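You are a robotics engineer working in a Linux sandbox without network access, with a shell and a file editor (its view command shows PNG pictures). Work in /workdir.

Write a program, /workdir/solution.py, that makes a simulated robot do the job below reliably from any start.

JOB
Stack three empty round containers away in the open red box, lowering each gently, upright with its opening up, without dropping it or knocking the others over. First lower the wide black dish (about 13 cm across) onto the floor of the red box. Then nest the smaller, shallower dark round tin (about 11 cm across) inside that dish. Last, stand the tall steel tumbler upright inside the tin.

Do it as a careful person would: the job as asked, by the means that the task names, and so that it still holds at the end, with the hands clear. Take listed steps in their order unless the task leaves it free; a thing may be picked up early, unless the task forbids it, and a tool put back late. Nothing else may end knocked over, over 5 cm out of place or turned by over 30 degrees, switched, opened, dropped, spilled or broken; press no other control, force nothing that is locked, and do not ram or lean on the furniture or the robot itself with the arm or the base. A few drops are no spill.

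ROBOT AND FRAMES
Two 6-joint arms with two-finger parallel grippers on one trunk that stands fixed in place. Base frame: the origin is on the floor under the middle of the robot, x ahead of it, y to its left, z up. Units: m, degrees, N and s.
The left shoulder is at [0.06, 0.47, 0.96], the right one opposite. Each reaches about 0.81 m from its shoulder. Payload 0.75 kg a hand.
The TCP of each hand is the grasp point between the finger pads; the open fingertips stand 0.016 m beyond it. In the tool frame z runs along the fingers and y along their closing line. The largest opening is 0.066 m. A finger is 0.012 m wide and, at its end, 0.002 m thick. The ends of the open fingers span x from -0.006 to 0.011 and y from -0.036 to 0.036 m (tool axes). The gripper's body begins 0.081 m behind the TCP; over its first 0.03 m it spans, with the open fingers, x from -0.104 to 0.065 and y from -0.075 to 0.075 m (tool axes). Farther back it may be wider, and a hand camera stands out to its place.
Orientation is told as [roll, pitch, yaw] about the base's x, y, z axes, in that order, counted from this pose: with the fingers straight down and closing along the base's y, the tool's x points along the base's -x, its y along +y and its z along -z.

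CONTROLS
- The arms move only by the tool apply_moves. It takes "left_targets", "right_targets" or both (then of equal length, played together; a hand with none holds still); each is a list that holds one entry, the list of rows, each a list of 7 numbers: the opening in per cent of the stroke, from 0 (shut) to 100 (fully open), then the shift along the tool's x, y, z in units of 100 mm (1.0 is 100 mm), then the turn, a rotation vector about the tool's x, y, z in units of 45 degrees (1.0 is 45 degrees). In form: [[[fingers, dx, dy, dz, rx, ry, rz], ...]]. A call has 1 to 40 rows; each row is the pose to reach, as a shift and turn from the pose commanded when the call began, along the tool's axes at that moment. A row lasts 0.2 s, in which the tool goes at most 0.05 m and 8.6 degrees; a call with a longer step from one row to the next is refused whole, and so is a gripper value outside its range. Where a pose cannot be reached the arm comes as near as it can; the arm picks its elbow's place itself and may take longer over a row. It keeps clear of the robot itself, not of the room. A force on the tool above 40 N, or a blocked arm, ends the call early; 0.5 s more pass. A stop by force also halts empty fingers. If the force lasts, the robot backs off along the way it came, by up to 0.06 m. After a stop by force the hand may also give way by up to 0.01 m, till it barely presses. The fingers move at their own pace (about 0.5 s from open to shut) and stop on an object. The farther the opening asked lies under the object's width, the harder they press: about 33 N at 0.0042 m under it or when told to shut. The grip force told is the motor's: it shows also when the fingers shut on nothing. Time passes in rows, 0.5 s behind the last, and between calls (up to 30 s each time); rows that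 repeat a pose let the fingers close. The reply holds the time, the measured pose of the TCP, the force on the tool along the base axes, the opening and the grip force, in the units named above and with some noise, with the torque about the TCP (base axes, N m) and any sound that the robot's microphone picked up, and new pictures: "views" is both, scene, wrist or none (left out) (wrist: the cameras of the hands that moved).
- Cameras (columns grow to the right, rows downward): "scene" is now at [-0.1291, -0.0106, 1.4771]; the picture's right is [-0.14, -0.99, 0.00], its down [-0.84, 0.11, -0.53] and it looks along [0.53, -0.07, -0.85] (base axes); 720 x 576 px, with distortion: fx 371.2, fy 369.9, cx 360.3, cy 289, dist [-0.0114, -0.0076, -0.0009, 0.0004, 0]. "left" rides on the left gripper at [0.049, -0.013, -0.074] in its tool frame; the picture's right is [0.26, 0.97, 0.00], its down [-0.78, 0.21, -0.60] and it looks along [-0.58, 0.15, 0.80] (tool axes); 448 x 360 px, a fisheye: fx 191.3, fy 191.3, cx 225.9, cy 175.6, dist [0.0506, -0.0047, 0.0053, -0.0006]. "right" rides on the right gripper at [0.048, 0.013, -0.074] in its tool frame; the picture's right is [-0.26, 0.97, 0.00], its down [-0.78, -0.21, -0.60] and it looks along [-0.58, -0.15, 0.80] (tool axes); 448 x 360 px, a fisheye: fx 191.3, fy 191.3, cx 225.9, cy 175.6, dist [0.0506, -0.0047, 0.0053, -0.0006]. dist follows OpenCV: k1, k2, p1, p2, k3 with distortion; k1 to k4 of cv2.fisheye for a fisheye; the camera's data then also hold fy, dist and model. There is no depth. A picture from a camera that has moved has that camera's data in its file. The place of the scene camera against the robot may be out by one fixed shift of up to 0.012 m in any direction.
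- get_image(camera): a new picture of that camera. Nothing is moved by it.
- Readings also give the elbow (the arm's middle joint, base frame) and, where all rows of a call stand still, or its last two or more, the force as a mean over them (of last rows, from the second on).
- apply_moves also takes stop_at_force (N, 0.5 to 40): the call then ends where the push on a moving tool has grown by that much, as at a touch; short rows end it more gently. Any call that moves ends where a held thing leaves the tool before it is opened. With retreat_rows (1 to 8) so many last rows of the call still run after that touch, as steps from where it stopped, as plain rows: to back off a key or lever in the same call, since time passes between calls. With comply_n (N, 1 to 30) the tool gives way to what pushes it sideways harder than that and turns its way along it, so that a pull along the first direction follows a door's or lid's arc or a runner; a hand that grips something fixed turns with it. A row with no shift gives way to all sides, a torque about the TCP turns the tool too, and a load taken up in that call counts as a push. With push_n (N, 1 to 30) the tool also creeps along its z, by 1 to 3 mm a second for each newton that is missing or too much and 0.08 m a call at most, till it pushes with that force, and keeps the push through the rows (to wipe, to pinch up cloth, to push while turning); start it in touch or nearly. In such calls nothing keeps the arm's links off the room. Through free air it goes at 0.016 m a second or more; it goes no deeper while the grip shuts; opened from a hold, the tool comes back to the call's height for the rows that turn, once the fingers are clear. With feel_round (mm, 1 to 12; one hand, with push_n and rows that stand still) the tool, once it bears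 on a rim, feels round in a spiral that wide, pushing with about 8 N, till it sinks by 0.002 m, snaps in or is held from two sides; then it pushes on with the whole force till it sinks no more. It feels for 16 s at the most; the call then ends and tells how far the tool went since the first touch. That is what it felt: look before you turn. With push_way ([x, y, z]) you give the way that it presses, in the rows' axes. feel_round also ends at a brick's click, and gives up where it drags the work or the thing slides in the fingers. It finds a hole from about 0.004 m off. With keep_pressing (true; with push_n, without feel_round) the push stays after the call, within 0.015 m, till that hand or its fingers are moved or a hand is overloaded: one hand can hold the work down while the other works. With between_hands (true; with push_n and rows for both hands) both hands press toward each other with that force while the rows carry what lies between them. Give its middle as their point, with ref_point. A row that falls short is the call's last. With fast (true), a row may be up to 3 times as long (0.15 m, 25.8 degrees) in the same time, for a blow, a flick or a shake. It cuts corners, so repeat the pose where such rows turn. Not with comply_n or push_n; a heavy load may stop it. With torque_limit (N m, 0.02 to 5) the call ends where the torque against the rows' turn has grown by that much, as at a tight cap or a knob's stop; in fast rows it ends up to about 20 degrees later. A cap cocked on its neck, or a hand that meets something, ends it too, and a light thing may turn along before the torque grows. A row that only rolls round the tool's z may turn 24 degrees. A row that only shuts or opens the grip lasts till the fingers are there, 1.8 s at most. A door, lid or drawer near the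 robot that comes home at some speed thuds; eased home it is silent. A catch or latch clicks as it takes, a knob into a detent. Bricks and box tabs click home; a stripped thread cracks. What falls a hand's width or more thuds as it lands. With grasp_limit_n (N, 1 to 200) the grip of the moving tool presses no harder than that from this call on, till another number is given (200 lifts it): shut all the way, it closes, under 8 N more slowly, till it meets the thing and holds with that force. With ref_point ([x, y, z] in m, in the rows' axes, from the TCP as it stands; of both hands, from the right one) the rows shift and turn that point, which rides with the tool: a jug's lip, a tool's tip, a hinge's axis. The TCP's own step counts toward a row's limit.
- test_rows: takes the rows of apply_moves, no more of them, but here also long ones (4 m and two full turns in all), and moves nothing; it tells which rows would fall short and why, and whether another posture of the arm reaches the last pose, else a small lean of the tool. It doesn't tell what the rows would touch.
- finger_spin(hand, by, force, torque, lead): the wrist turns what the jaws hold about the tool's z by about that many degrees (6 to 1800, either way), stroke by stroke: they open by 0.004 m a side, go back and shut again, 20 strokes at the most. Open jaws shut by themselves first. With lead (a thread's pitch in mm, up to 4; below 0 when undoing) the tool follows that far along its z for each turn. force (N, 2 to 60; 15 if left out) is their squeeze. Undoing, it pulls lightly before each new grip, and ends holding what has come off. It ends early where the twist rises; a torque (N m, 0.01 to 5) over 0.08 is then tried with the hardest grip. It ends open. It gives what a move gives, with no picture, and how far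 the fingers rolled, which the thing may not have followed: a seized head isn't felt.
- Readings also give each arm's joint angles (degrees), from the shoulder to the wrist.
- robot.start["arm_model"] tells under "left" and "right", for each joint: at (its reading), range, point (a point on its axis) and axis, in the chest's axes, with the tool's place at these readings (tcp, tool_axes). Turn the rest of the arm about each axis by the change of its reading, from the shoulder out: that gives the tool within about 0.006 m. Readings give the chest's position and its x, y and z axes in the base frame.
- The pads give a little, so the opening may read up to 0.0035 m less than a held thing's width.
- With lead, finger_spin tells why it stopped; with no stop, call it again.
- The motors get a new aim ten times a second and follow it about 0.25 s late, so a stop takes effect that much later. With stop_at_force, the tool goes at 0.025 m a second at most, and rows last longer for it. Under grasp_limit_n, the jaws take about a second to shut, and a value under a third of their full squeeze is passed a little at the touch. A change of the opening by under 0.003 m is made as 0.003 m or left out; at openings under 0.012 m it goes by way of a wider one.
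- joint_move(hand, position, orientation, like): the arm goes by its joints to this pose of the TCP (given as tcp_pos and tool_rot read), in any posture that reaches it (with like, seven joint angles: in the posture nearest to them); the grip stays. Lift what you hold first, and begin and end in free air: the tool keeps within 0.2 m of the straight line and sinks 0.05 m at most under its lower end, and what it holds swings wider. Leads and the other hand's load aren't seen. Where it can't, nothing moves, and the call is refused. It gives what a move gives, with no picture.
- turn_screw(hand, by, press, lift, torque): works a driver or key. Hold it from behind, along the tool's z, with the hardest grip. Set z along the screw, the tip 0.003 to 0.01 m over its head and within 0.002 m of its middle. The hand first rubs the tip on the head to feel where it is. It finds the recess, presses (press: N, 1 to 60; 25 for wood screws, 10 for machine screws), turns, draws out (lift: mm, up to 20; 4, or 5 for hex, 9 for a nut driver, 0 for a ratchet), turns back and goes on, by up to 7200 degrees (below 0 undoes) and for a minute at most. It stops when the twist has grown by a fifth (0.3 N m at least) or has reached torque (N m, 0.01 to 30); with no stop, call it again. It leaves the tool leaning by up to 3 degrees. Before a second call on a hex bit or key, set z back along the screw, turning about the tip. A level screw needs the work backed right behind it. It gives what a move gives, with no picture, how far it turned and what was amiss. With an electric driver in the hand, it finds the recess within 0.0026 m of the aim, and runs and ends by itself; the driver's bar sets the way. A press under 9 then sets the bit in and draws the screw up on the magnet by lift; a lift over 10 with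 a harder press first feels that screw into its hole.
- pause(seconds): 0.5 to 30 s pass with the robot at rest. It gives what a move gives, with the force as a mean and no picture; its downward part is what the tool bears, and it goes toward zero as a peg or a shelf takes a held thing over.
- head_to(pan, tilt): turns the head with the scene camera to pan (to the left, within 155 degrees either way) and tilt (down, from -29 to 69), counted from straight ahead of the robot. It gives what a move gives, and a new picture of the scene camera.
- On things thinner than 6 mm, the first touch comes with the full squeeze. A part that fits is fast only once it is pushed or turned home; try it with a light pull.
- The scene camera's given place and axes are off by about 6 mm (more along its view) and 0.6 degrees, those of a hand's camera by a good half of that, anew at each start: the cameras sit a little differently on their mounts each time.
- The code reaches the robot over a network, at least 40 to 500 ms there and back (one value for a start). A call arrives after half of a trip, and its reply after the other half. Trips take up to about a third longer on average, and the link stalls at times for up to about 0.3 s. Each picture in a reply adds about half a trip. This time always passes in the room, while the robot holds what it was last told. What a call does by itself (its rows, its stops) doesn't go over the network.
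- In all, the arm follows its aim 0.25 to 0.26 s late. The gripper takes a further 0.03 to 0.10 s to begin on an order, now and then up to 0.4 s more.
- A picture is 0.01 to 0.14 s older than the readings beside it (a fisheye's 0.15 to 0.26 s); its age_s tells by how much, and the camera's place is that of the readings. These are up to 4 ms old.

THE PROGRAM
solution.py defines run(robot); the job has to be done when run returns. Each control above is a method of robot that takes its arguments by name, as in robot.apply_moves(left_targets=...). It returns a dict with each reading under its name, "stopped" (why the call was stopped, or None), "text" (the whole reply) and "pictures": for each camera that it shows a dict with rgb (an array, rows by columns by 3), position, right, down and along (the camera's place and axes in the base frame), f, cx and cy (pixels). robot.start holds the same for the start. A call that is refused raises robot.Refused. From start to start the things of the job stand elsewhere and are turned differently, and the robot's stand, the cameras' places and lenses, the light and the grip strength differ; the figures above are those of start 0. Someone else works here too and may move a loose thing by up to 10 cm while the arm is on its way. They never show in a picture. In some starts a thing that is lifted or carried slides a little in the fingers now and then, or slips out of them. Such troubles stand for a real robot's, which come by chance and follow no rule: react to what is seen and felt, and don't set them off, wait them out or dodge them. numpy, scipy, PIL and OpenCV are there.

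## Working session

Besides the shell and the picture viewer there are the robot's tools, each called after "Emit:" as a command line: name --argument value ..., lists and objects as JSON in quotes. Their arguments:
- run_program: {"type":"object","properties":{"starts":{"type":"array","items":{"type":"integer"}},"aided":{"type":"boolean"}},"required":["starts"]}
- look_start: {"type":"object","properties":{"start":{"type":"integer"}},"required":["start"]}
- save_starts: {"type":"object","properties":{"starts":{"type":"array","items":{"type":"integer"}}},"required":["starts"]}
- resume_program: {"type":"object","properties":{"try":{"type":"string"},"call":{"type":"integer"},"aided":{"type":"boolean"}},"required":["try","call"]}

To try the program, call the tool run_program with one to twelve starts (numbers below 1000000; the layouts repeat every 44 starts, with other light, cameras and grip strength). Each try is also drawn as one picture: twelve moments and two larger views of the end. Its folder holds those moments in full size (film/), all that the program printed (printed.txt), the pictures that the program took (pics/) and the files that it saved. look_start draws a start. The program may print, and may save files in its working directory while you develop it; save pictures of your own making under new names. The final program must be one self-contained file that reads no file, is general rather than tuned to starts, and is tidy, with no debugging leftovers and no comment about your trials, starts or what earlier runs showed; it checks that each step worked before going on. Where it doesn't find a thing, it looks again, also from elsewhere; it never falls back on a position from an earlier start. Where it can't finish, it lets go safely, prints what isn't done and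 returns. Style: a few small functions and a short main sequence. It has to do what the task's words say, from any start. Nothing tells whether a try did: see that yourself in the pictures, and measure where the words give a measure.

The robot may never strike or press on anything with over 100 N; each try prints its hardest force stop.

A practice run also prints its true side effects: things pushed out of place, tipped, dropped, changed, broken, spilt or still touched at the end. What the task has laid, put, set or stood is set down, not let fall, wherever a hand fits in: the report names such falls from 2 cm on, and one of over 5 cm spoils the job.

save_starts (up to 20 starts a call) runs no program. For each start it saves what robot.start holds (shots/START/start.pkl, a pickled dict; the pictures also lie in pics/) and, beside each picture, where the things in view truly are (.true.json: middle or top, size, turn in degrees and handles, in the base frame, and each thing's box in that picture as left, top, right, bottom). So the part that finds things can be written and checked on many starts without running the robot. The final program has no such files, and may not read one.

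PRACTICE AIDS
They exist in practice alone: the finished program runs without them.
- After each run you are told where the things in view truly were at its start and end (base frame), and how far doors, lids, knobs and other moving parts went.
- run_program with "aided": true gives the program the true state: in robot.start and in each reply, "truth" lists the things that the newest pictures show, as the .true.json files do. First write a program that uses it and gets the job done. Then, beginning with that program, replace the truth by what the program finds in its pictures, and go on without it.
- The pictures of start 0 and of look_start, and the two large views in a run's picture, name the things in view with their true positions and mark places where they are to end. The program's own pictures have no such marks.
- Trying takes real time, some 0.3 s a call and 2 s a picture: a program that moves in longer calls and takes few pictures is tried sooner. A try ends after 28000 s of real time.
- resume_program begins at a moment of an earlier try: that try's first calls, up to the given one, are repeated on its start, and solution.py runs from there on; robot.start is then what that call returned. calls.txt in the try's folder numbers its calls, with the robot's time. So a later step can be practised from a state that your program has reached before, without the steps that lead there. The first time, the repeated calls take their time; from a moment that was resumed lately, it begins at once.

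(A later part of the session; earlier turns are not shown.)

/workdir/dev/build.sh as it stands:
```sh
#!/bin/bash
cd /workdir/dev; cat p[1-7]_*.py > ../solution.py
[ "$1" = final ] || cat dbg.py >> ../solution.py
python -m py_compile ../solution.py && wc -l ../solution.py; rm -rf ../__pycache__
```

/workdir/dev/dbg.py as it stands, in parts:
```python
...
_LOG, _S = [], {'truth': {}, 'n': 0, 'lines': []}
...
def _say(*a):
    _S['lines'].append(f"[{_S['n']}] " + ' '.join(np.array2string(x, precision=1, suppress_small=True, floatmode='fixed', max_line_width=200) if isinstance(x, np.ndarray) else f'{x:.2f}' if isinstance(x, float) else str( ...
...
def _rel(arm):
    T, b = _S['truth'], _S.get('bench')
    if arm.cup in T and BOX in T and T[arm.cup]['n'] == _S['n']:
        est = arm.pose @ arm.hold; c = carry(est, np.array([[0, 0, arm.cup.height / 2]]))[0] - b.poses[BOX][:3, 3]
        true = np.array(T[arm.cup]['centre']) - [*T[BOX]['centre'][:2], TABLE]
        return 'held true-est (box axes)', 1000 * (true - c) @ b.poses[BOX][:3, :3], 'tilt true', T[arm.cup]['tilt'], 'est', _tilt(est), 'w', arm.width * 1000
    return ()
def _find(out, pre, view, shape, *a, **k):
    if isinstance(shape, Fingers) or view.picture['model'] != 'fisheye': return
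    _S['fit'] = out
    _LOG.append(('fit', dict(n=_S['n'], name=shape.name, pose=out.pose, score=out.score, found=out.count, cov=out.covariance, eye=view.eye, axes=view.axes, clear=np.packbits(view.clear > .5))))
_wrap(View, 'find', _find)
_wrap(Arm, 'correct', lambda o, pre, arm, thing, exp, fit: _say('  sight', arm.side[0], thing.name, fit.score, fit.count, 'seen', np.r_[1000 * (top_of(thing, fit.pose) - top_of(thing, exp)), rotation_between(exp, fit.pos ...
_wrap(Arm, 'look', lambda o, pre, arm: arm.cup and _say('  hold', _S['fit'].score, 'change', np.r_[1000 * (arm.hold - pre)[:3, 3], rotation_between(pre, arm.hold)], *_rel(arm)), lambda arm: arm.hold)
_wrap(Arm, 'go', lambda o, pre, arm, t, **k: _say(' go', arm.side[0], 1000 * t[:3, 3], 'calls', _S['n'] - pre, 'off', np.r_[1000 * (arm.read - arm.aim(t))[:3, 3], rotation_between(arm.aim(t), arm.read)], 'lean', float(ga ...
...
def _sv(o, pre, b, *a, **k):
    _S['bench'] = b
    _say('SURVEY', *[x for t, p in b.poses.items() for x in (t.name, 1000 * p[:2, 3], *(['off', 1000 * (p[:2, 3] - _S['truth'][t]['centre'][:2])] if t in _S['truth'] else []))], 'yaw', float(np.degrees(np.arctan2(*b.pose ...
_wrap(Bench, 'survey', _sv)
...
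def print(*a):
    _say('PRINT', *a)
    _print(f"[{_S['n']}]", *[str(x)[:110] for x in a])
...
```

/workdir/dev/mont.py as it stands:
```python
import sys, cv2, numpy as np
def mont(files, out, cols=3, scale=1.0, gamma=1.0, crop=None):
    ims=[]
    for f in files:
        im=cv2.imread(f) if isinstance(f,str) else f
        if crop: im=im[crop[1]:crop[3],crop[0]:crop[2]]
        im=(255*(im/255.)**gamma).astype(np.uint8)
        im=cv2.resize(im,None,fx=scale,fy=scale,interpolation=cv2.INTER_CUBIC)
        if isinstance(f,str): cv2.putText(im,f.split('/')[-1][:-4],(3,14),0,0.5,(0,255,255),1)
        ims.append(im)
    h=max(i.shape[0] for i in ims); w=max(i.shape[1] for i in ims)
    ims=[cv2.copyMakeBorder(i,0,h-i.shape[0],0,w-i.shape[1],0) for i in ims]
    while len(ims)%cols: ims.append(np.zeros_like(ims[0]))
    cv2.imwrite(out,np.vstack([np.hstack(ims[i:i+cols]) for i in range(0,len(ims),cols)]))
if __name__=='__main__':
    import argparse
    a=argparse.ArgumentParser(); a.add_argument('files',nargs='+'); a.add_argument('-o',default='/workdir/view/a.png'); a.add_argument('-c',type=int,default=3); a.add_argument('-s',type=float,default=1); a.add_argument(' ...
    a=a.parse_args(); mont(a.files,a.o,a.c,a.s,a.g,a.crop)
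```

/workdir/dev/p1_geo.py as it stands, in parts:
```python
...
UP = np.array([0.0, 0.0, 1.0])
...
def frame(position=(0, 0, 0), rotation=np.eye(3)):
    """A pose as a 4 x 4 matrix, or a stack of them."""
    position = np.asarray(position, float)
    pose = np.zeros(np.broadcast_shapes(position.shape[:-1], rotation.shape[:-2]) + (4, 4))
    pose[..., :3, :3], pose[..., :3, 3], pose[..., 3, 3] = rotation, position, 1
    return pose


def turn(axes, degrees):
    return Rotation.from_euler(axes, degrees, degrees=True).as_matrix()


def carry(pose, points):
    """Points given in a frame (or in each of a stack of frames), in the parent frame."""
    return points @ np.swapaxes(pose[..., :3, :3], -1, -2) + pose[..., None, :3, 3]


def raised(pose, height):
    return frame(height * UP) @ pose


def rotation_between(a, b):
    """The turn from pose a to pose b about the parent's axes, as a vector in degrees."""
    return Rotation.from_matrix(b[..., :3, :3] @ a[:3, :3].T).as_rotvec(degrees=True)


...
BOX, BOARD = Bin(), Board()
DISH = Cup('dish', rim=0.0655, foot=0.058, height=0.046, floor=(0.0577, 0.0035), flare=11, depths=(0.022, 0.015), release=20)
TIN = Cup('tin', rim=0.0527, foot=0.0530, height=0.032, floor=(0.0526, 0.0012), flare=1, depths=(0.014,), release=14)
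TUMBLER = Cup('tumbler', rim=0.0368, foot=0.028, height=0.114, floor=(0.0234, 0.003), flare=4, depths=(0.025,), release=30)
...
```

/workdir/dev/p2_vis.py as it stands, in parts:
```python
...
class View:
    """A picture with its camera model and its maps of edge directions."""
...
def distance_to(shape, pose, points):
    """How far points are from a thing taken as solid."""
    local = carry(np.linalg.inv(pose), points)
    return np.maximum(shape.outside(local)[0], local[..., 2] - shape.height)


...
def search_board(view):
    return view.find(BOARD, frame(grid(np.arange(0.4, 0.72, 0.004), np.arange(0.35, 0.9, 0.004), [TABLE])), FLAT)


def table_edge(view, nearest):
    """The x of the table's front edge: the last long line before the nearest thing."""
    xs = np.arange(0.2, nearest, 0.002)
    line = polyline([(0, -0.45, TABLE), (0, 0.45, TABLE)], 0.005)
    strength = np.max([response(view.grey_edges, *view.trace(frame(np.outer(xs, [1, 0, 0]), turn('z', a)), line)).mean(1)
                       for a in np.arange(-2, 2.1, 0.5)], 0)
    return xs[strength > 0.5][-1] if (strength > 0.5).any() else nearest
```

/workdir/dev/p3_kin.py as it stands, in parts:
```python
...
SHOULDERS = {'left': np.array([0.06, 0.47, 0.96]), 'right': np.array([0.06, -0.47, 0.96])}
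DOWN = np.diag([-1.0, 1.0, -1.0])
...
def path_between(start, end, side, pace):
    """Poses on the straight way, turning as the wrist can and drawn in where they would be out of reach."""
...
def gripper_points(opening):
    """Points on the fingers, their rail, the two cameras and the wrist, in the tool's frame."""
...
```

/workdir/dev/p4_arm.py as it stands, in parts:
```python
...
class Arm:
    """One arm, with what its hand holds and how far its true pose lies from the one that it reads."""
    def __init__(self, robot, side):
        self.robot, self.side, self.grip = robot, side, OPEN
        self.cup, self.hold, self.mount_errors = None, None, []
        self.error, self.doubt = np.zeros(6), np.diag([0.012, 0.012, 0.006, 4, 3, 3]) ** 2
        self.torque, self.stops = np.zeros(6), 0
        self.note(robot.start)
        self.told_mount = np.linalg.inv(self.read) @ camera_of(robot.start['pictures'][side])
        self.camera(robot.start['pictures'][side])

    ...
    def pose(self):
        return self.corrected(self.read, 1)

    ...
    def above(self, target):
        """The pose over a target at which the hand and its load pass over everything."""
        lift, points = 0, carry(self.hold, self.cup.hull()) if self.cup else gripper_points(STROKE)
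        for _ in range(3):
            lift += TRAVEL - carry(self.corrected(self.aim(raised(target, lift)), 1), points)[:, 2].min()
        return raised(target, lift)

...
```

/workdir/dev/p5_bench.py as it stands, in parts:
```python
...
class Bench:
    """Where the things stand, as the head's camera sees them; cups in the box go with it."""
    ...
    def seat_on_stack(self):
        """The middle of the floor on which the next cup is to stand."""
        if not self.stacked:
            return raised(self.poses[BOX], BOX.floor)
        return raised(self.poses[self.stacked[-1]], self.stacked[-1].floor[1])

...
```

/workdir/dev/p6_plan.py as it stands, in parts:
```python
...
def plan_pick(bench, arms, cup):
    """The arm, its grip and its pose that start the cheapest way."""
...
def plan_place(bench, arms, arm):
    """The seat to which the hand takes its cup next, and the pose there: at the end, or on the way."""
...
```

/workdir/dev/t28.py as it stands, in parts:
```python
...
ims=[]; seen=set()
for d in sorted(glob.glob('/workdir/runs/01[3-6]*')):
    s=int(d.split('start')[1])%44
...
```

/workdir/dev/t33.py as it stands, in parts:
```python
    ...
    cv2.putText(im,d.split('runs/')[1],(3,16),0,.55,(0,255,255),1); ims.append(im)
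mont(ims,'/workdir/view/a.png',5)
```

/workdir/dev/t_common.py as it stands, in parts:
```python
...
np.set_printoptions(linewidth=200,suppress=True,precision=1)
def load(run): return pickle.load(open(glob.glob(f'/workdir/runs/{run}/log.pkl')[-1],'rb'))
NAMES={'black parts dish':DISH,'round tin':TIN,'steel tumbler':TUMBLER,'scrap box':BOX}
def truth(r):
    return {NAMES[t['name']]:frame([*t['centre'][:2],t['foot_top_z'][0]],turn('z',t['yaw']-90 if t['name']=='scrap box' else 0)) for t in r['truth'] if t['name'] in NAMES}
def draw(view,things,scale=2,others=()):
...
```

```bash
cd /workdir/dev; awk -F'[][]' '$2>=70 && $2<=135' ../runs/014_start9/trace.txt | cut -c1-260; OMP_NUM_THREADS=1 python t34.py '014_start9'
```

```text
[70]   sight r tin 0.91 109 seen [ 3.3  0.3  0.5  0.8 -0.2  0.0] err [-6.5 -2.3  2.8  1.0 -2.6 -3.5]
[76]  lower to 0.00 got -1.58 calls 6 off [ 0.3 -0.5] w 29.70 tau -2.49
[77]  grip 0 w 2.80 moved [ 0.2  0.4 -0.1]
[79]   hold 0.91 change [-0.5 -0.7 -2.7  0.2 -0.3  0.0] held true-est (box axes) [ 3.4  2.6 -0.6] tilt true 0 est 0.95 w 2.80
[80]  go r [381.6  69.1 930.7] calls 1 off [-0.2 -0.9 -1.6 -0.4  0.0  0.3] lean 0.75
[81]   hold 0.92 change [-0.3 -0.2  0.5  0.1 -0.1  0.1] held true-est (box axes) [ 3.1  2.7 -1.3] tilt true 1 est 1.39 w 2.80
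[81] PLACE BOX [1.3 0.1 7.5] right tin [ 477.4 -143.2  789.9] tooltilt 25.98 stretch 458.67 cl 3.44 q [ 41.0  47.0  85.0 -16.0  24.0  13.0] dip 8.00
[83]  go r [ 477.4 -143.2  944.2] calls 2 off [ 0.5 -0.6  2.0  0.6 -0.2  0.2] lean 0.00
[85]   hold 0.85 change [ 0.2 -0.5 -0.7  1.1  0.0 -0.4] held true-est (box axes) [4.1 7.2 0.2] tilt true 8 est 9.00 w 2.80
[85]   sight r red box 0.91 23 seen [-8.0  6.8  0.1 -0.2 -0.0 -0.1] err [-2.7 -5.4  5.9  0.2 -2.7 -3.1] held true-est (box axes) [ 1.8  2.5 -2.1] tilt true 8 est 9.87 w 2.80
[85]   sight r dish 0.92 17 seen [ 0.9  0.6 -3.6  0.8  0.2  0.0] err [-2.8 -5.4  6.1  0.0 -2.7 -3.1] held true-est (box axes) [ 1.7  2.6 -2.2] tilt true 8 est 10.00 w 2.80
[89]  lower to 115.00 got 113.83 calls 4 off [ 0.0 -0.6] w 2.80 tau -2.10 held true-est (box axes) [ 2.3  2.4 -2.7] tilt true 7 est 8.13 w 2.80
[90]   hold 0.86 change [-0.0 -0.4 -1.3  0.7 -0.3  0.4] held true-est (box axes) [ 1.8  2.9 -4.1] tilt true 7 est 8.58 w 2.80
[90]   sight r red box 0.99 42 seen [-0.2 -1.7  0.2  0.6  0.0  0.9] err [-2.4 -5.2  5.8 -0.1 -2.6 -3.5] held true-est (box axes) [ 2.3  2.4 -3.6] tilt true 7 est 8.66 w 2.80
[90]   sight r dish 0.64 22 seen [ 4.5  2.8 -3.8  0.7  0.2  0.0] err [-1.9 -6.5  5.3  0.2 -2.5 -3.2] held true-est (box axes) [ 1.0  1.8 -3.4] tilt true 7 est 8.42 w 2.80
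[94]  lower to 65.00 got 63.23 calls 4 off [-1.2 -1.1] w 2.80 tau -2.01 held true-est (box axes) [ 1.1  1.3 -3.4] tilt true 6 est 7.72 w 2.80
[95]   hold 0.93 change [ 0.1  0.2  0.4 -0.7  0.1  0.2] held true-est (box axes) [ 1.5  1.6 -3.0] tilt true 6 est 7.00 w 2.80
[95]   sight r dish 0.72 23 seen [-1.6  1.7  4.9  0.9 -0.1  0.0] err [-1.6 -8.1  4.4  0.3 -2.5 -2.9] held true-est (box axes) [-0.1  1.0 -2.2] tilt true 6 est 6.86 w 2.80
[101]  lower to 13.08 got 22.37 calls 6 off [1.9 2.4] w 2.80 tau -5.89 held true-est (box axes) [-0.0 -1.2 -1.0] tilt true 7 est 8.45 w 2.80
[101] PRINT Starting afresh: the tin met something over its seat.
[103]  go r [ 480.5 -139.8  942.7] calls 2 off [ 0.1 -0.2  2.0  0.1  0.3  0.4] lean 0.00
[104]  go r [ 400.0 -450.0 1080.0] calls 1 off [-2.2 -1.3  0.4  0.5 -0.8 -0.2] lean 0.00
[105] SURVEY red box [ 447.9 -108.8] off [  1.9 -12.8] tumbler [445.3 373.6] off [ 4.3 -6.4] dish [ 447.6 -110.1] off [  2.6 -15.1] yaw -105.84 edge 0.30
[105] PLACE BOX [1.3 0.1 7.5] right tin [ 469.8 -150.9  788.0] tooltilt 24.95 stretch 454.36 cl 4.41 q [ 42.0  46.0  86.0 -23.0  26.0  36.0] dip 5.00
[106]  go r [ 469.8 -150.9  936.7] calls 1 off [-0.7 -0.8 -1.7 -0.3  0.4 -0.1] lean 0.00
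[108]   hold 0.86 change [ 0.0  0.1  1.0 -0.1  0.1  0.2] held true-est (box axes) [-1.0 -0.7 -1.6] tilt true 4 est 4.93 w 2.80
[108]   sight r red box 0.99 31 seen [ 4.6 -6.8 -5.1  0.1  0.2  0.2] err [-2.3 -5.6  5.5  0.7 -2.9 -3.0] held true-est (box axes) [ 1.5  0.6 -3.1] tilt true 4 est 4.45 w 2.80
[108]   sight r dish 0.83 25 seen [ 1.9  2.2 -3.7  1.4 -0.1 -0.0] err [-1.7 -6.5  4.9  0.5 -2.7 -2.8] held true-est (box axes) [ 0.5 -0.1 -2.3] tilt true 4 est 4.71 w 2.80
[110]  lower to 115.00 got 115.64 calls 2 off [-0.2  0.5] w 2.80 tau -2.12 held true-est (box axes) [ 0.2 -0.9 -2.4] tilt true 4 est 5.09 w 2.80
[111]   hold 0.89 change [ 0.0  0.0 -0.2 -0.2  0.1  0.0] held true-est (box axes) [ 0.5 -0.4 -2.4] tilt true 4 est 4.82 w 2.80
[111]   sight r red box 0.98 34 seen [ 4.9 -3.7 -0.2  0.8  0.8 -0.1] err [-2.2 -5.9  4.4  0.2 -2.8 -2.9] held true-est (box axes) [ 0.9  0.1 -1.7] tilt true 4 est 5.07 w 2.80
[111]   sight r dish 0.71 30 seen [  9.4 -10.1   4.4   0.6   0.0   0.0] err [-7.4  1.3  6.2 -0.5 -2.2 -3.4] held true-est (box axes) [ 6.4  6.7 -2.9] tilt true 4 est 5.90 w 2.80
[115]  lower to 65.00 got 64.34 calls 4 off [-1.1  0.6] w 2.80 tau -2.42 held true-est (box axes) [ 6.2  7.1 -2.2] tilt true 3 est 4.99 w 2.80
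[116]   hold 0.89 change [ 0.1 -0.0 -0.6 -0.0 -0.0 -0.1] held true-est (box axes) [ 6.3  7.3 -2.6] tilt true 3 est 4.99 w 2.80
[116]   sight r dish 0.53 37 seen [12.7  4.8  0.4 -2.0  0.0  0.0] err [-13.8  -3.1   4.7  -0.8  -3.5  -1.3] held true-est (box axes) [-0.6 13.1 -0.9] tilt true 3 est 5.23 w 2.80
[122]  lower to 16.57 got 16.77 calls 6 off [-4.0 -0.8] w 2.50 tau -2.97 held true-est (box axes) [-2.0 12.8 -1.4] tilt true 8 est 5.22 w 2.50
[123]  grip 14 w 9.00 moved [ 0.9  0.8 -0.4]
[124]  go r [ 465.8 -151.6  827.3] calls 1 off [ 1.6  0.8  2.4  0.6 -0.1  0.1] lean 0.00
[126]  go r [ 467.4 -150.4  917.6] calls 1 off [-0.4 -1.1 -0.7  0.1  0.1 -0.1] lean 0.00
[127]  grip 100 w 66.10 moved [-0.2  0.2  0.5]
[127] LEFT tin 0.67 -9.60
[128]   sight r red box 0.99 47 seen [-5.1 -3.5 -1.7  0.9  1.8  1.8] err [-11.2  -2.7   6.5  -1.3  -4.5  -1.6]
[128] CHECK tin True 0.91 94 top in box [ 2.5  2.0 11.0] tilt 0.52 true [3.0 4.0 8.0] 0
[129]  go r [ 280.0 -580.0 1080.0] calls 1 off [-1.2 -0.5  4.4  1.8 -1.7 -0.1] lean 0.00
[130] SURVEY red box [ 448.9 -110.0] off [  1.9 -13.0] tumbler [445.5 373.6] off [ 4.5 -6.4] dish [ 448.7 -111.3] off [ -0.3 -11.3] tin [ 450.1 -112.9] off [  0.1 -11.9] yaw -105.73 edge 0.30
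[130] PICK left tumbler [420.1 398.5 854.4] tooltilt 35.20 stretch 314.63 cl -35.53 q [-29.0  22.0 116.0  54.0  43.0  60.0] cpu 0.05
[132]  go l [420.1 398.5 933.7] calls 2 off [-0.5  0.2  0.2  0.3  0.1  0.0] lean 0.00
[133]  grip 45 w 30.00 moved [ 0.1 -0.1 -1.0]
[135]   sight l tumbler 0.77 96 seen [-2.6  8.1 -0.4 -0.5  0.6  0.0] err [ 8.1 -8.8 -6.1  1.0 -0.5 -0.7]
014_start9 
   dish 31:0.85/0.89[-3,1,3,0,0,0] 33:0.84/0.85[1,-2,-1,0,0,0] 36:0.74/0.77 39:0.76/0.80 43:0.78/0.73 
   tin 79:0.91/0.80[0,-1,-3,0,0,0] 81:0.93/0.93 85:0.82/0.84 90:0.86/0.84 95:0.93/0.94 108:0.86/0.85 111:0.90/0.90 116:0.89/0.90 
   tumbler 144:0.87/1.00[3,0,5,1,0,0] 146:0.89/0.73 149:0.88/0.77 151:0.94/0.86 161:0.90/0.93 170:0.88/0.92[1,0,-2,0,0,0] 179:0.99/1.00 183:0.99/0.99 191:0.90/0.91 200:0.85/0.89 203:0.89/0.91 208:0.93/0.92 
   tumbler 243:0.81/0.81[0,0,-4,0,0,0] 245:0.89/0.92 248:0.90/0.93 251:0.90/0.93 255:0.84/0.84
```

```bash
cd /workdir/dev; python - <<'EOF'
import json,glob
for s in (37,20,0):
    T=json.load(open(f'/workdir/shots/{s}/pics/000_scene.true.json'))['things']
    for t in T: print(s,t['name'],t.get('centre'),t.get('size'),t.get('yaw'))
EOF
cat > t35.py <<'EOF'
from t_common import *
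ims=[]
for d in sorted(glob.glob('/workdir/runs/01[3-6]*')+glob.glob('/workdir/runs/008*')):
    L=pickle.load(open(d+'/log.pkl','rb'))
    r=[r for t,r in L if t in('head_to','survey')][0]
    v=View(r['pictures']['scene']); t0=time.process_time(); f=search_board(v)
    print(d[14:],round(f.score,2),f.count,1000*f.pose[:2,3],'yaw %.1f'%np.degrees(np.arctan2(*f.pose[1::-1,0])),'edge %.3f'%table_edge(v,.38),'cpu %.1f'%(time.process_time()-t0),r.get('kw'))
    im=draw(v,[(BOARD,f.pose)],1)[:330,:360]; cv2.putText(im:=im.copy(),d[14:]+' %.2f'%f.score,(3,320),0,.5,(0,255,255),1); ims.append(im)
mont(ims[:20],'/workdir/view/a.png',5); mont(ims[20:],'/workdir/view/b.png',5)
EOF
python t35.py
```

```text
37 black parts dish [0.474, -0.235, 0.773] [0.136, 0.133, 0.046] 130.0
37 scrap box [0.491, 0.062, 0.812] [0.15, 0.235, 0.125] 96.0
37 round tin [0.521, 0.228, 0.766] [0.108, 0.108, 0.032] 97.0
37 steel tumbler [0.503, 0.47, 0.807] [0.076, 0.074, 0.114] 34.0
20 black parts dish [0.363, -0.247, 0.773] [0.136, 0.133, 0.046] -94.0
20 scrap box [0.42, -0.001, 0.812] [0.15, 0.235, 0.125] 119.0
20 round tin [0.421, 0.244, 0.766] [0.108, 0.108, 0.032] -126.0
20 steel tumbler [0.479, 0.461, 0.807] [0.076, 0.074, 0.114] 104.0
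0 black parts dish [0.447, -0.464, 0.773] [0.136, 0.133, 0.046] 55.0
0 scrap box [0.46, -0.154, 0.812] [0.15, 0.235, 0.125] 93.0
0 round tin [0.423, 0.045, 0.766] [0.108, 0.108, 0.032] 24.0
0 steel tumbler [0.49, 0.258, 0.807] [0.076, 0.074, 0.114] -177.0
008_start100 0.74 218 [584.  579.6] yaw 0.8 edge 0.352 cpu 0.2 None
008_start101 0.78 201 [533.3 597.7] yaw 0.2 edge 0.304 cpu 0.2 None
008_start102 0.75 218 [588.5 581.1] yaw 0.9 edge 0.364 cpu 0.2 None
008_start103 0.8 199 [518.6 576.7] yaw -0.6 edge 0.294 cpu 0.2 None
008_start104 0.86 172 [567.8 597.2] yaw 1.1 edge 0.346 cpu 0.2 None
008_start105 0.82 218 [527.6 543.4] yaw -0.2 edge 0.302 cpu 0.2 None
008_start106 0.84 183 [587.9 542.8] yaw 1.1 edge 0.364 cpu 0.2 None
008_start107 0.81 198 [529.  593.4] yaw 0.1 edge 0.310 cpu 0.2 None
008_start108 0.77 189 [531.7 611.6] yaw 0.3 edge 0.300 cpu 0.2 None
008_start109 0.76 163 [600.1 637.6] yaw 1.0 edge 0.368 cpu 0.2 None
008_start110 0.79 192 [581.7 592.9] yaw 0.9 edge 0.350 cpu 0.2 None
013_start0 0.85 177 [572.4 565.5] yaw 0.7 edge 0.354 cpu 0.2 {'pan': 0, 'tilt': 48}
013_start1 0.84 165 [529.6 584.6] yaw 0.3 edge 0.296 cpu 0.2 {'pan': 0, 'tilt': 48}
013_start2 0.7 207 [585.1 618.7] yaw -0.3 edge 0.358 cpu 0.2 {'pan': 0, 'tilt': 48}
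013_start5 0.83 154 [531.6 581.4] yaw 0.8 edge 0.302 cpu 0.2 {'pan': 0, 'tilt': 48}
014_start12 0.87 200 [600.6 594.9] yaw -0.3 edge 0.364 cpu 0.2 {'pan': 0, 'tilt': 48}
014_start19 0.85 176 [526.3 569. ] yaw -0.0 edge 0.310 cpu 0.2 {'pan': 0, 'tilt': 48}
014_start2 0.72 207 [585.  618.7] yaw -0.4 edge 0.358 cpu 0.2 {'pan': 0, 'tilt': 48}
014_start5 0.85 154 [531.9 582. ] yaw 0.9 edge 0.302 cpu 0.2 {'pan': 0, 'tilt': 48}
014_start6 0.76 218 [544.2 596.3] yaw -0.6 edge 0.308 cpu 0.2 {'pan': 0, 'tilt': 48}
014_start9 0.75 130 [526.3 775. ] yaw 0.2 edge 0.302 cpu 0.2 {'pan': 0, 'tilt': 48}
015_start10 0.77 184 [527.7 632.1] yaw 0.3 edge 0.304 cpu 0.2 {'pan': 0, 'tilt': 48}Traceback (most recent call last):
  File "/workdir/dev/t35.py", line 5, in <module>
    r=[r for t,r in L if t in('head_to','survey')][0]
      ~~~~~~~~~~~~~~~~~~~~~~~~~~~~~~~~~~~~~~~~~~~~^^^
IndexError: list index out of range
```

```bash
cd /workdir/dev; sed -i "s/    r=\[r for t,r in L if t in('head_to','survey')\]\[0\]/    r=([r for t,r in L if t in('head_to','survey')]+[None])[0]\n    if r is None: print(d,'none',len(L)); continue/" t35.py; python t35.py | tail -15; cat ../runs/015_start21/printed.txt | head
```

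```text
014_start9 0.75 130 [526.3 775. ] yaw 0.2 edge 0.302 cpu 0.2 {'pan': 0, 'tilt': 48}
015_start10 0.77 184 [527.7 632.1] yaw 0.3 edge 0.304 cpu 0.2 {'pan': 0, 'tilt': 48}
/workdir/runs/015_start21 none 241
015_start22 0.76 218 [586.2 583.3] yaw 0.9 edge 0.360 cpu 0.2 {'pan': 0, 'tilt': 48}
015_start23 0.73 216 [533.6 590.5] yaw 0.3 edge 0.308 cpu 0.2 {'pan': 0, 'tilt': 48}
015_start28 0.72 212 [544.5 600.9] yaw -0.3 edge 0.310 cpu 0.2 {'pan': 0, 'tilt': 48}
015_start35 0.86 157 [534.4 573.4] yaw -0.2 edge 0.308 cpu 0.2 {'pan': 0, 'tilt': 48}
016_start21 0.76 186 [589.2 627.6] yaw 0.5 edge 0.356 cpu 0.2 {'pan': 0, 'tilt': 48}
016_start25 0.79 218 [571.4 583. ] yaw 0.3 edge 0.346 cpu 0.2 {'pan': 0, 'tilt': 48}
016_start30 0.85 166 [510.7 635.6] yaw 0.5 edge 0.296 cpu 0.2 {'pan': 0, 'tilt': 48}
016_start34 0.88 198 [521.6 537.3] yaw -0.7 edge 0.298 cpu 0.2 {'pan': 0, 'tilt': 48}
016_start36 0.39 218 [484.3 385.8] yaw -0.3 edge 0.284 cpu 0.2 {'pan': 0, 'tilt': 48}
016_start37 0.79 173 [583.1 585.1] yaw 1.0 edge 0.364 cpu 0.2 {'pan': 0, 'tilt': 48}
016_start4 0.76 184 [537.8 642.6] yaw 1.4 edge 0.312 cpu 0.2 {'pan': 0, 'tilt': 48}
016_start7 0.81 204 [547.  528.6] yaw -0.1 edge 0.324 cpu 0.2 {'pan': 0, 'tilt': 48}
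[6] Starting afresh: the left arm stays 0.423 m short.
[12] Starting afresh: the left arm stays 0.398 m short.
[18] Starting afresh: the left arm stays 0.379 m short.
[24] Starting afresh: the left arm stays 0.368 m short.
[30] Starting afresh: the left arm stays 0.389 m short.
[36] Starting afresh: the left arm stays 0.412 m short.
[42] Starting afresh: the left arm stays 0.423 m short.
[48] Starting afresh: the left arm stays 0.417 m short.
[54] Starting afresh: the left arm stays 0.409 m short.
[60] Starting afresh: the left arm stays 0.401 m short.
```

View /workdir/view/b.png

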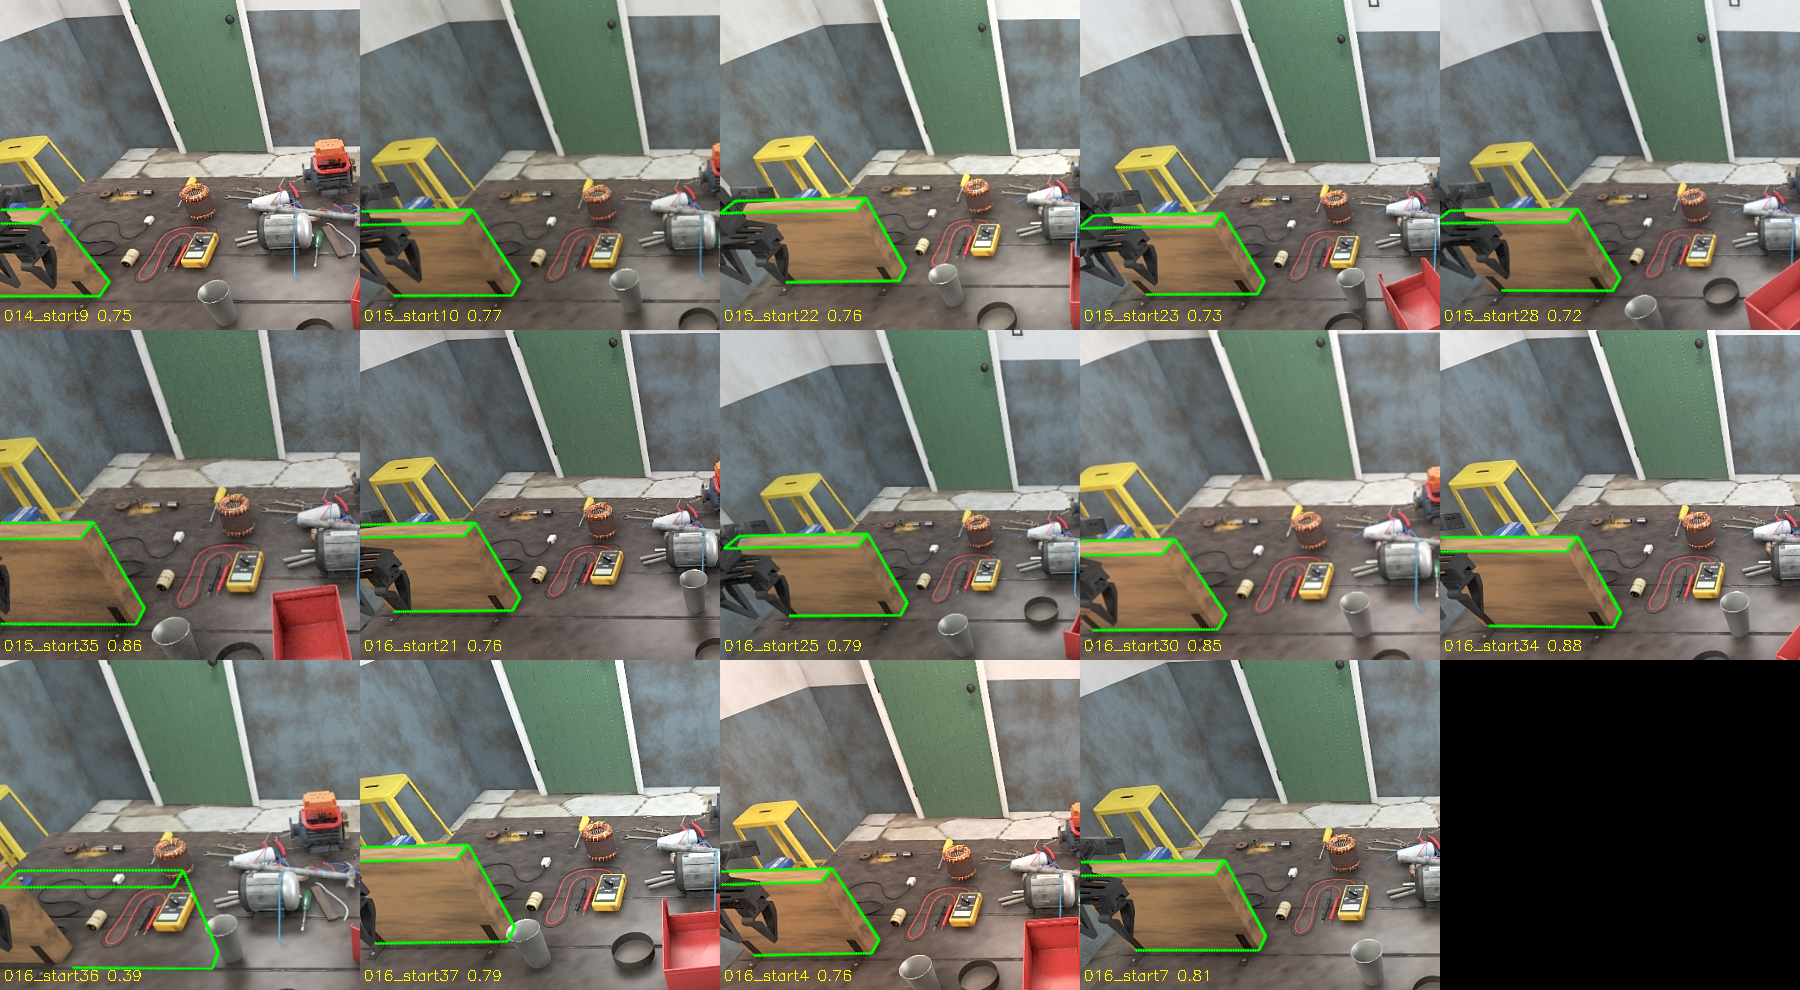

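```bash
cd /workdir/dev; cat > t36.py <<'EOF'
# clearance of the tumbler's approach from the board, over all layouts and some displacements
from t_common import *
import json
import t_common; exec(sys.argv[1] if len(sys.argv)>1 else '',vars(t_common))
rng=np.random.default_rng(0)
for s in range(44):
    r=pickle.load(open(f'/workdir/shots/{s}/start.pkl','rb'))
    T=truth({'truth':json.load(open(f'/workdir/shots/{s}/pics/000_scene.true.json'))['things']})
    if TUMBLER not in T or T[TUMBLER][1,3]<0.3: continue
    v=View(r['pictures']['scene']); f=search_board(v)
    if f.score<.55: print(s,'no board',round(f.score,2),T[TUMBLER][:2,3]*1000); continue
    class Rb: start=r
    arms=[Arm(Rb,h) for h in SHOULDERS]; b=Bench(Rb); b.fixed[BOARD]=f.pose; b.edge=f.pose[0,3]-.225
    for k in range(4):
        b.poses={BOX:T[BOX]}; b.stacked=[]
        for c in (DISH,TIN): b.poses[c]=b.seat_on_stack(); b.stacked.append(c)
        sh=[(0,0),(0,.08),(.06,.06),(.08,0)][k]
        b.poses[TUMBLER]=frame((*sh,0))@T[TUMBLER]
        if distance_to(BOARD,f.pose,b.poses[TUMBLER][None,:3,3])[0]<.05: continue
        try: arm,grip,pose=plan_pick(b,arms,TUMBLER)
        except Mishap as m: print(s,sh,m); continue
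        arm.cup=None; park=frame(np.array([0.28,0.58,1.08])*np.sign(SHOULDERS[arm.side]),DOWN); up=raised(arm.above(pose),.02)
        def cl(a,c,w): return 1000*distance_to(BOARD,f.pose,carry(path_between(a,c,arm.side,.02),gripper_points(w))).min()
        arm.cup,arm.hold=TUMBLER,np.linalg.inv(grip); tp=b.poses.pop(TUMBLER); seat,p2=plan_place(b,arms,arm)
        o=[cl(park,up,.066),cl(up,pose,.03),cl(arm.above(pose),arm.above(p2),.003),cl(arm.above(pose),frame([.4,.45,1.08],pose[:3,:3]),.003)]
        way=(tp[:3,3]-SHOULDERS['left'])*(1,1,0); hv=frame(tp[:3,3]+.22*UP,turn('z',np.degrees(np.arctan2(*way[1::-1]))%180-90)@DOWN); o.append(cl(park,hv,.066)); arm.cup=None
        if min(o)<45: print(s,sh,'tumbler rel board',1000*(tp-f.pose)[:2,3],arm.side,np.array(o))
EOF
OMP_NUM_THREADS=1 python t36.py
```

```text
8 (0.08, 0) tumbler rel board [  29.4 -176.7] left [43.5 60.3 64.4 64.4 60.3]
20 (0, 0.08) tumbler rel board [-68.  -45.1] left [43.3 43.3 67.6 67.6 13.5]
20 (0.06, 0.06) tumbler rel board [ -8.  -65.1] left [37.2 41.4 52.9 52.9 12.2]
26 (0.06, 0.06) tumbler rel board [  34.9 -168.1] left [41.1 56.  65.2 64.5 58.5]
35 (0.06, 0.06) tumbler rel board [ -67.9 -102.6] left [59.  59.  71.1 71.1 41.7]
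36 no board 0.46 [548. 332.]
37 (0, 0.08) tumbler rel board [-85.1 -40.6] left [51.8 51.8 69.9 69.9 31.1]
37 (0.06, 0.06) tumbler rel board [-25.1 -60.6] left [32.4 39.6 39.3 39.3 15.3]
39 (0, 0.08) tumbler rel board [-56.7 -45.2] left [32.9 42.9 55.4 55.5 10.2]
39 (0.06, 0.06) tumbler rel board [  3.3 -65.2] left [22.5 39.4 61.7 61.7  9.5]
39 (0.08, 0) tumbler rel board [  23.3 -125.2] left [36.2 86.5 86.5 81.7 52. ]
43 (0.06, 0.06) tumbler rel board [  40.7 -150.8] left [41.7 57.1 85.3 85.3 52. ]
```

```bash
cd /workdir/dev; python - <<'EOF'
s=open('dbg.py').read()
s=s.replace("    _S['fit'] = out\n","    _S['fit0'], _S['fit'] = _S.get('fit'), out\n")
s=s.replace("lambda o, pre, arm: arm.cup and _say('  hold', _S['fit'].score, 'change'","lambda o, pre, arm, **k: arm.cup and _say('  hold', _S['fit0'].score, _S['fit'].score, 'change'").replace("*_rel(arm)), lambda arm: arm.hold)","*_rel(arm)), lambda arm, **k: arm.hold)\n_wrap(Arm, 'plumb', lambda o, pre, arm, v: _say('  plumb change', rotation_between(pre, arm.hold), *_rel(arm)), lambda arm, v: arm.hold)")
s=s.replace("'edge', float(b.edge))","'edge', float(b.edge), 'board', *[1000 * p[:2, 3] for p in b.fixed.values()])")
open('dbg.py','w').write(s)
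EOF
./build.sh; OMP_NUM_THREADS=1 python mock.py 2>&1 | tail -8
```

```text
1146 ../solution.py
Not stacked: dish, tin, tumbler.
350
```

Emit:
run_program --starts '[37,20,39,41,3,8,11,13]' --aided true

```text
start 37: the program ran to its end; ended at 433 s after 214 calls; force stops 0; side effects: none; picture: runs/017_start37/film.png
truly, at the start (base frame, m): black parts dish middle [0.474, -0.235, 0.773], turned 130.0 degrees; scrap box middle [0.491, 0.062, 0.812], turned 96.0 degrees; round tin middle [0.521, 0.228, 0.766], turned 97.0 degrees; steel tumbler middle [0.503, 0.47, 0.807], turned 34.0 degrees
truly, at the end (base frame, m): black parts dish middle [0.519, 0.063, 0.777], turned 165.0 degrees; scrap box middle [0.491, 0.061, 0.813], turned 96.0 degrees; round tin middle [0.521, 0.062, 0.774], turned 163.0 degrees; steel tumbler middle [0.524, 0.059, 0.819], turned 57.0 degrees
truly, parts that move: cooler motor shaft turns from 0 (shut) to 360 (open) degrees: -0 at the start, -0 to -0 on the way, -0 at the end; tester dial turns from 0 (shut) to 110 (open) degrees: 0 at the start, 0 to 0 on the way, 0 at the end
[28] Starting afresh: the right hand does not see the dish.
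[214] The dish, the tin and the tumbler are stacked in the box.

start 20: the program ran to its end; ended at 348 s after 159 calls; force stops 0; side effects: none; picture: runs/017_start20/film.png
truly, at the start (base frame, m): black parts dish middle [0.363, -0.247, 0.773], turned -94.0 degrees; scrap box middle [0.42, -0.001, 0.812], turned 119.0 degrees; round tin middle [0.421, 0.244, 0.766], turned -126.0 degrees; steel tumbler middle [0.479, 0.461, 0.807], turned 104.0 degrees
truly, at the end (base frame, m): black parts dish middle [0.446, 0.017, 0.777], turned -123.0 degrees; scrap box middle [0.42, 0.0, 0.813], turned 119.0 degrees; round tin middle [0.447, 0.018, 0.774], turned -33.0 degrees; steel tumbler middle [0.448, 0.015, 0.819], turned 88.0 degrees
truly, parts that move: cooler motor shaft turns from 0 (shut) to 360 (open) degrees: -0 at the start, -0 to -0 on the way, -0 at the end; tester dial turns from 0 (shut) to 110 (open) degrees: 0 at the start, 0 to 0 on the way, 0 at the end
[159] The dish, the tin and the tumbler are stacked in the box.

start 39: the program ran to its end; ended at 306 s after 152 calls; force stops 0; side effects: none; picture: runs/017_start39/film.png
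truly, at the start (base frame, m): black parts dish middle [0.515, -0.172, 0.773], turned -118.0 degrees; scrap box middle [0.439, 0.022, 0.812], turned -92.0 degrees; round tin middle [0.474, 0.191, 0.766], turned 22.0 degrees; steel tumbler middle [0.451, 0.437, 0.807], turned -5.0 degrees
truly, at the end (base frame, m): black parts dish middle [0.449, 0.018, 0.777], turned -122.0 degrees; scrap box middle [0.439, 0.021, 0.813], turned -92.0 degrees; round tin middle [0.45, 0.018, 0.774], turned 18.0 degrees; steel tumbler middle [0.447, 0.017, 0.819], turned -42.0 degrees
truly, parts that move: cooler motor shaft turns from 0 (shut) to 360 (open) degrees: -0 at the start, -0 to -0 on the way, -0 at the end; tester dial turns from 0 (shut) to 110 (open) degrees: 0 at the start, 0 to 0 on the way, 0 at the end
[152] The dish, the tin and the tumbler are stacked in the box.

start 41: the program ran to its end; ended at 536 s after 273 calls; force stops 0; side effects: none; picture: runs/017_start41/film.png
truly, at the start (base frame, m): black parts dish middle [0.425, -0.392, 0.773], turned 179.0 degrees; scrap box middle [0.358, -0.123, 0.812], turned 177.0 degrees; round tin middle [0.362, 0.189, 0.766], turned 26.0 degrees; steel tumbler middle [0.468, 0.398, 0.807], turned -134.0 degrees
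truly, at the end (base frame, m): black parts dish middle [0.356, -0.114, 0.777], turned 29.0 degrees; scrap box middle [0.358, -0.123, 0.813], turned 177.0 degrees; round tin middle [0.355, -0.115, 0.774], turned -78.0 degrees; steel tumbler middle [0.353, -0.114, 0.819], turned 129.0 degrees
truly, parts that move: tester dial turns from 0 (shut) to 110 (open) degrees: 0 at the start, 0 to 0 on the way, 0 at the end; cooler motor shaft turns from 0 (shut) to 360 (open) degrees: -0 at the start, -0 to -0 on the way, -0 at the end
[27] Starting afresh: the fingers did not get the wall of the dish.
[189] Starting afresh: the tumbler has turned in the fingers.
[273] The dish, the tin and the tumbler are stacked in the box.

start 3: the program ran to its end; ended at 330 s after 171 calls; force stops 1, the hardest at 40 N; side effects: none; picture: runs/017_start3/film.png
truly, at the start (base frame, m): black parts dish middle [0.46, -0.235, 0.773], turned 81.0 degrees; scrap box middle [0.43, -0.01, 0.812], turned 90.0 degrees; round tin middle [0.431, 0.148, 0.766], turned 179.0 degrees; steel tumbler middle [0.419, 0.35, 0.807], turned 146.0 degrees
truly, at the end (base frame, m): black parts dish middle [0.473, -0.008, 0.777], turned 52.0 degrees; scrap box middle [0.43, -0.01, 0.813], turned 90.0 degrees; round tin middle [0.475, -0.008, 0.774], turned -109.0 degrees; steel tumbler middle [0.475, -0.019, 0.819], turned -160.0 degrees
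truly, parts that move: cooler motor shaft turns from 0 (shut) to 360 (open) degrees: -0 at the start, -0 to -0 on the way, -0 at the end; tester dial turns from 0 (shut) to 110 (open) degrees: 0 at the start, 0 to 0 on the way, 0 at the end
[28] Starting afresh: the fingers did not get the wall of the dish.
102 stopped in row 3 (left hand): the force on the tool passed its limit a
[171] The dish, the tin and the tumbler are stacked in the box.

start 8: the program ran to its end; ended at 342 s after 171 calls; force stops 0; side effects: none; picture: runs/017_start8/film.png
truly, at the start (base frame, m): black parts dish middle [0.526, -0.293, 0.773], turned 176.0 degrees; scrap box middle [0.405, 0.029, 0.812], turned -104.0 degrees; round tin middle [0.386, 0.229, 0.766], turned -50.0 degrees; steel tumbler middle [0.498, 0.381, 0.807], turned 32.0 degrees
truly, at the end (base frame, m): black parts dish middle [0.414, 0.03, 0.777], turned -102.0 degrees; scrap box middle [0.406, 0.031, 0.813], turned -104.0 degrees; round tin middle [0.415, 0.029, 0.774], turned -76.0 degrees; steel tumbler middle [0.412, 0.028, 0.819], turned -2.0 degrees
truly, parts that move: cooler motor shaft turns from 0 (shut) to 360 (open) degrees: -0 at the start, -0 to -0 on the way, -0 at the end; tester dial turns from 0 (shut) to 110 (open) degrees: 0 at the start, 0 to 0 on the way, 0 at the end
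[121] Starting afresh: the left hand does not see the tumbler.
[171] The dish, the tin and the tumbler are stacked in the box.

start 11: the program ran to its end; ended at 377 s after 169 calls; force stops 0; side effects: none; picture: runs/017_start11/film.png
truly, at the start (base frame, m): black parts dish middle [0.548, -0.441, 0.773], turned -177.0 degrees; scrap box middle [0.452, -0.262, 0.812], turned -89.0 degrees; round tin middle [0.455, -0.095, 0.766], turned -73.0 degrees; steel tumbler middle [0.381, 0.123, 0.807], turned -127.0 degrees
truly, at the end (base frame, m): black parts dish middle [0.475, -0.264, 0.777], turned 144.0 degrees; scrap box middle [0.452, -0.263, 0.813], turned -89.0 degrees; round tin middle [0.477, -0.264, 0.774], turned 15.0 degrees; steel tumbler middle [0.486, -0.258, 0.819], turned -112.0 degrees
truly, parts that move: cooler motor shaft turns from 0 (shut) to 360 (open) degrees: -0 at the start, -0 to -0 on the way, -0 at the end; tester dial turns from 0 (shut) to 110 (open) degrees: 0 at the start, 0 to 0 on the way, 0 at the end
[23] Starting afresh: the right hand does not see the dish.
[169] The dish, the tin and the tumbler are stacked in the box.

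start 13: the program ran to its end; ended at 322 s after 156 calls; force stops 0; side effects: none; picture: runs/017_start13/film.png
truly, at the start (base frame, m): black parts dish middle [0.415, -0.231, 0.773], turned -134.0 degrees; scrap box middle [0.397, 0.003, 0.812], turned 82.0 degrees; round tin middle [0.362, 0.225, 0.766], turned 114.0 degrees; steel tumbler middle [0.55, 0.248, 0.807], turned -52.0 degrees
truly, at the end (base frame, m): black parts dish middle [0.372, 0.003, 0.777], turned 40.0 degrees; scrap box middle [0.397, 0.002, 0.813], turned 82.0 degrees; round tin middle [0.371, 0.002, 0.774], turned -20.0 degrees; steel tumbler middle [0.372, 0.001, 0.819], turned -34.0 degrees
truly, parts that move: cooler motor shaft turns from 0 (shut) to 360 (open) degrees: -0 at the start, -0 to -0 on the way, -0 at the end; tester dial turns from 0 (shut) to 110 (open) degrees: 0 at the start, 0 to 0 on the way, 0 at the end
[156] The dish, the tin and the tumbler are stacked in the box.
```

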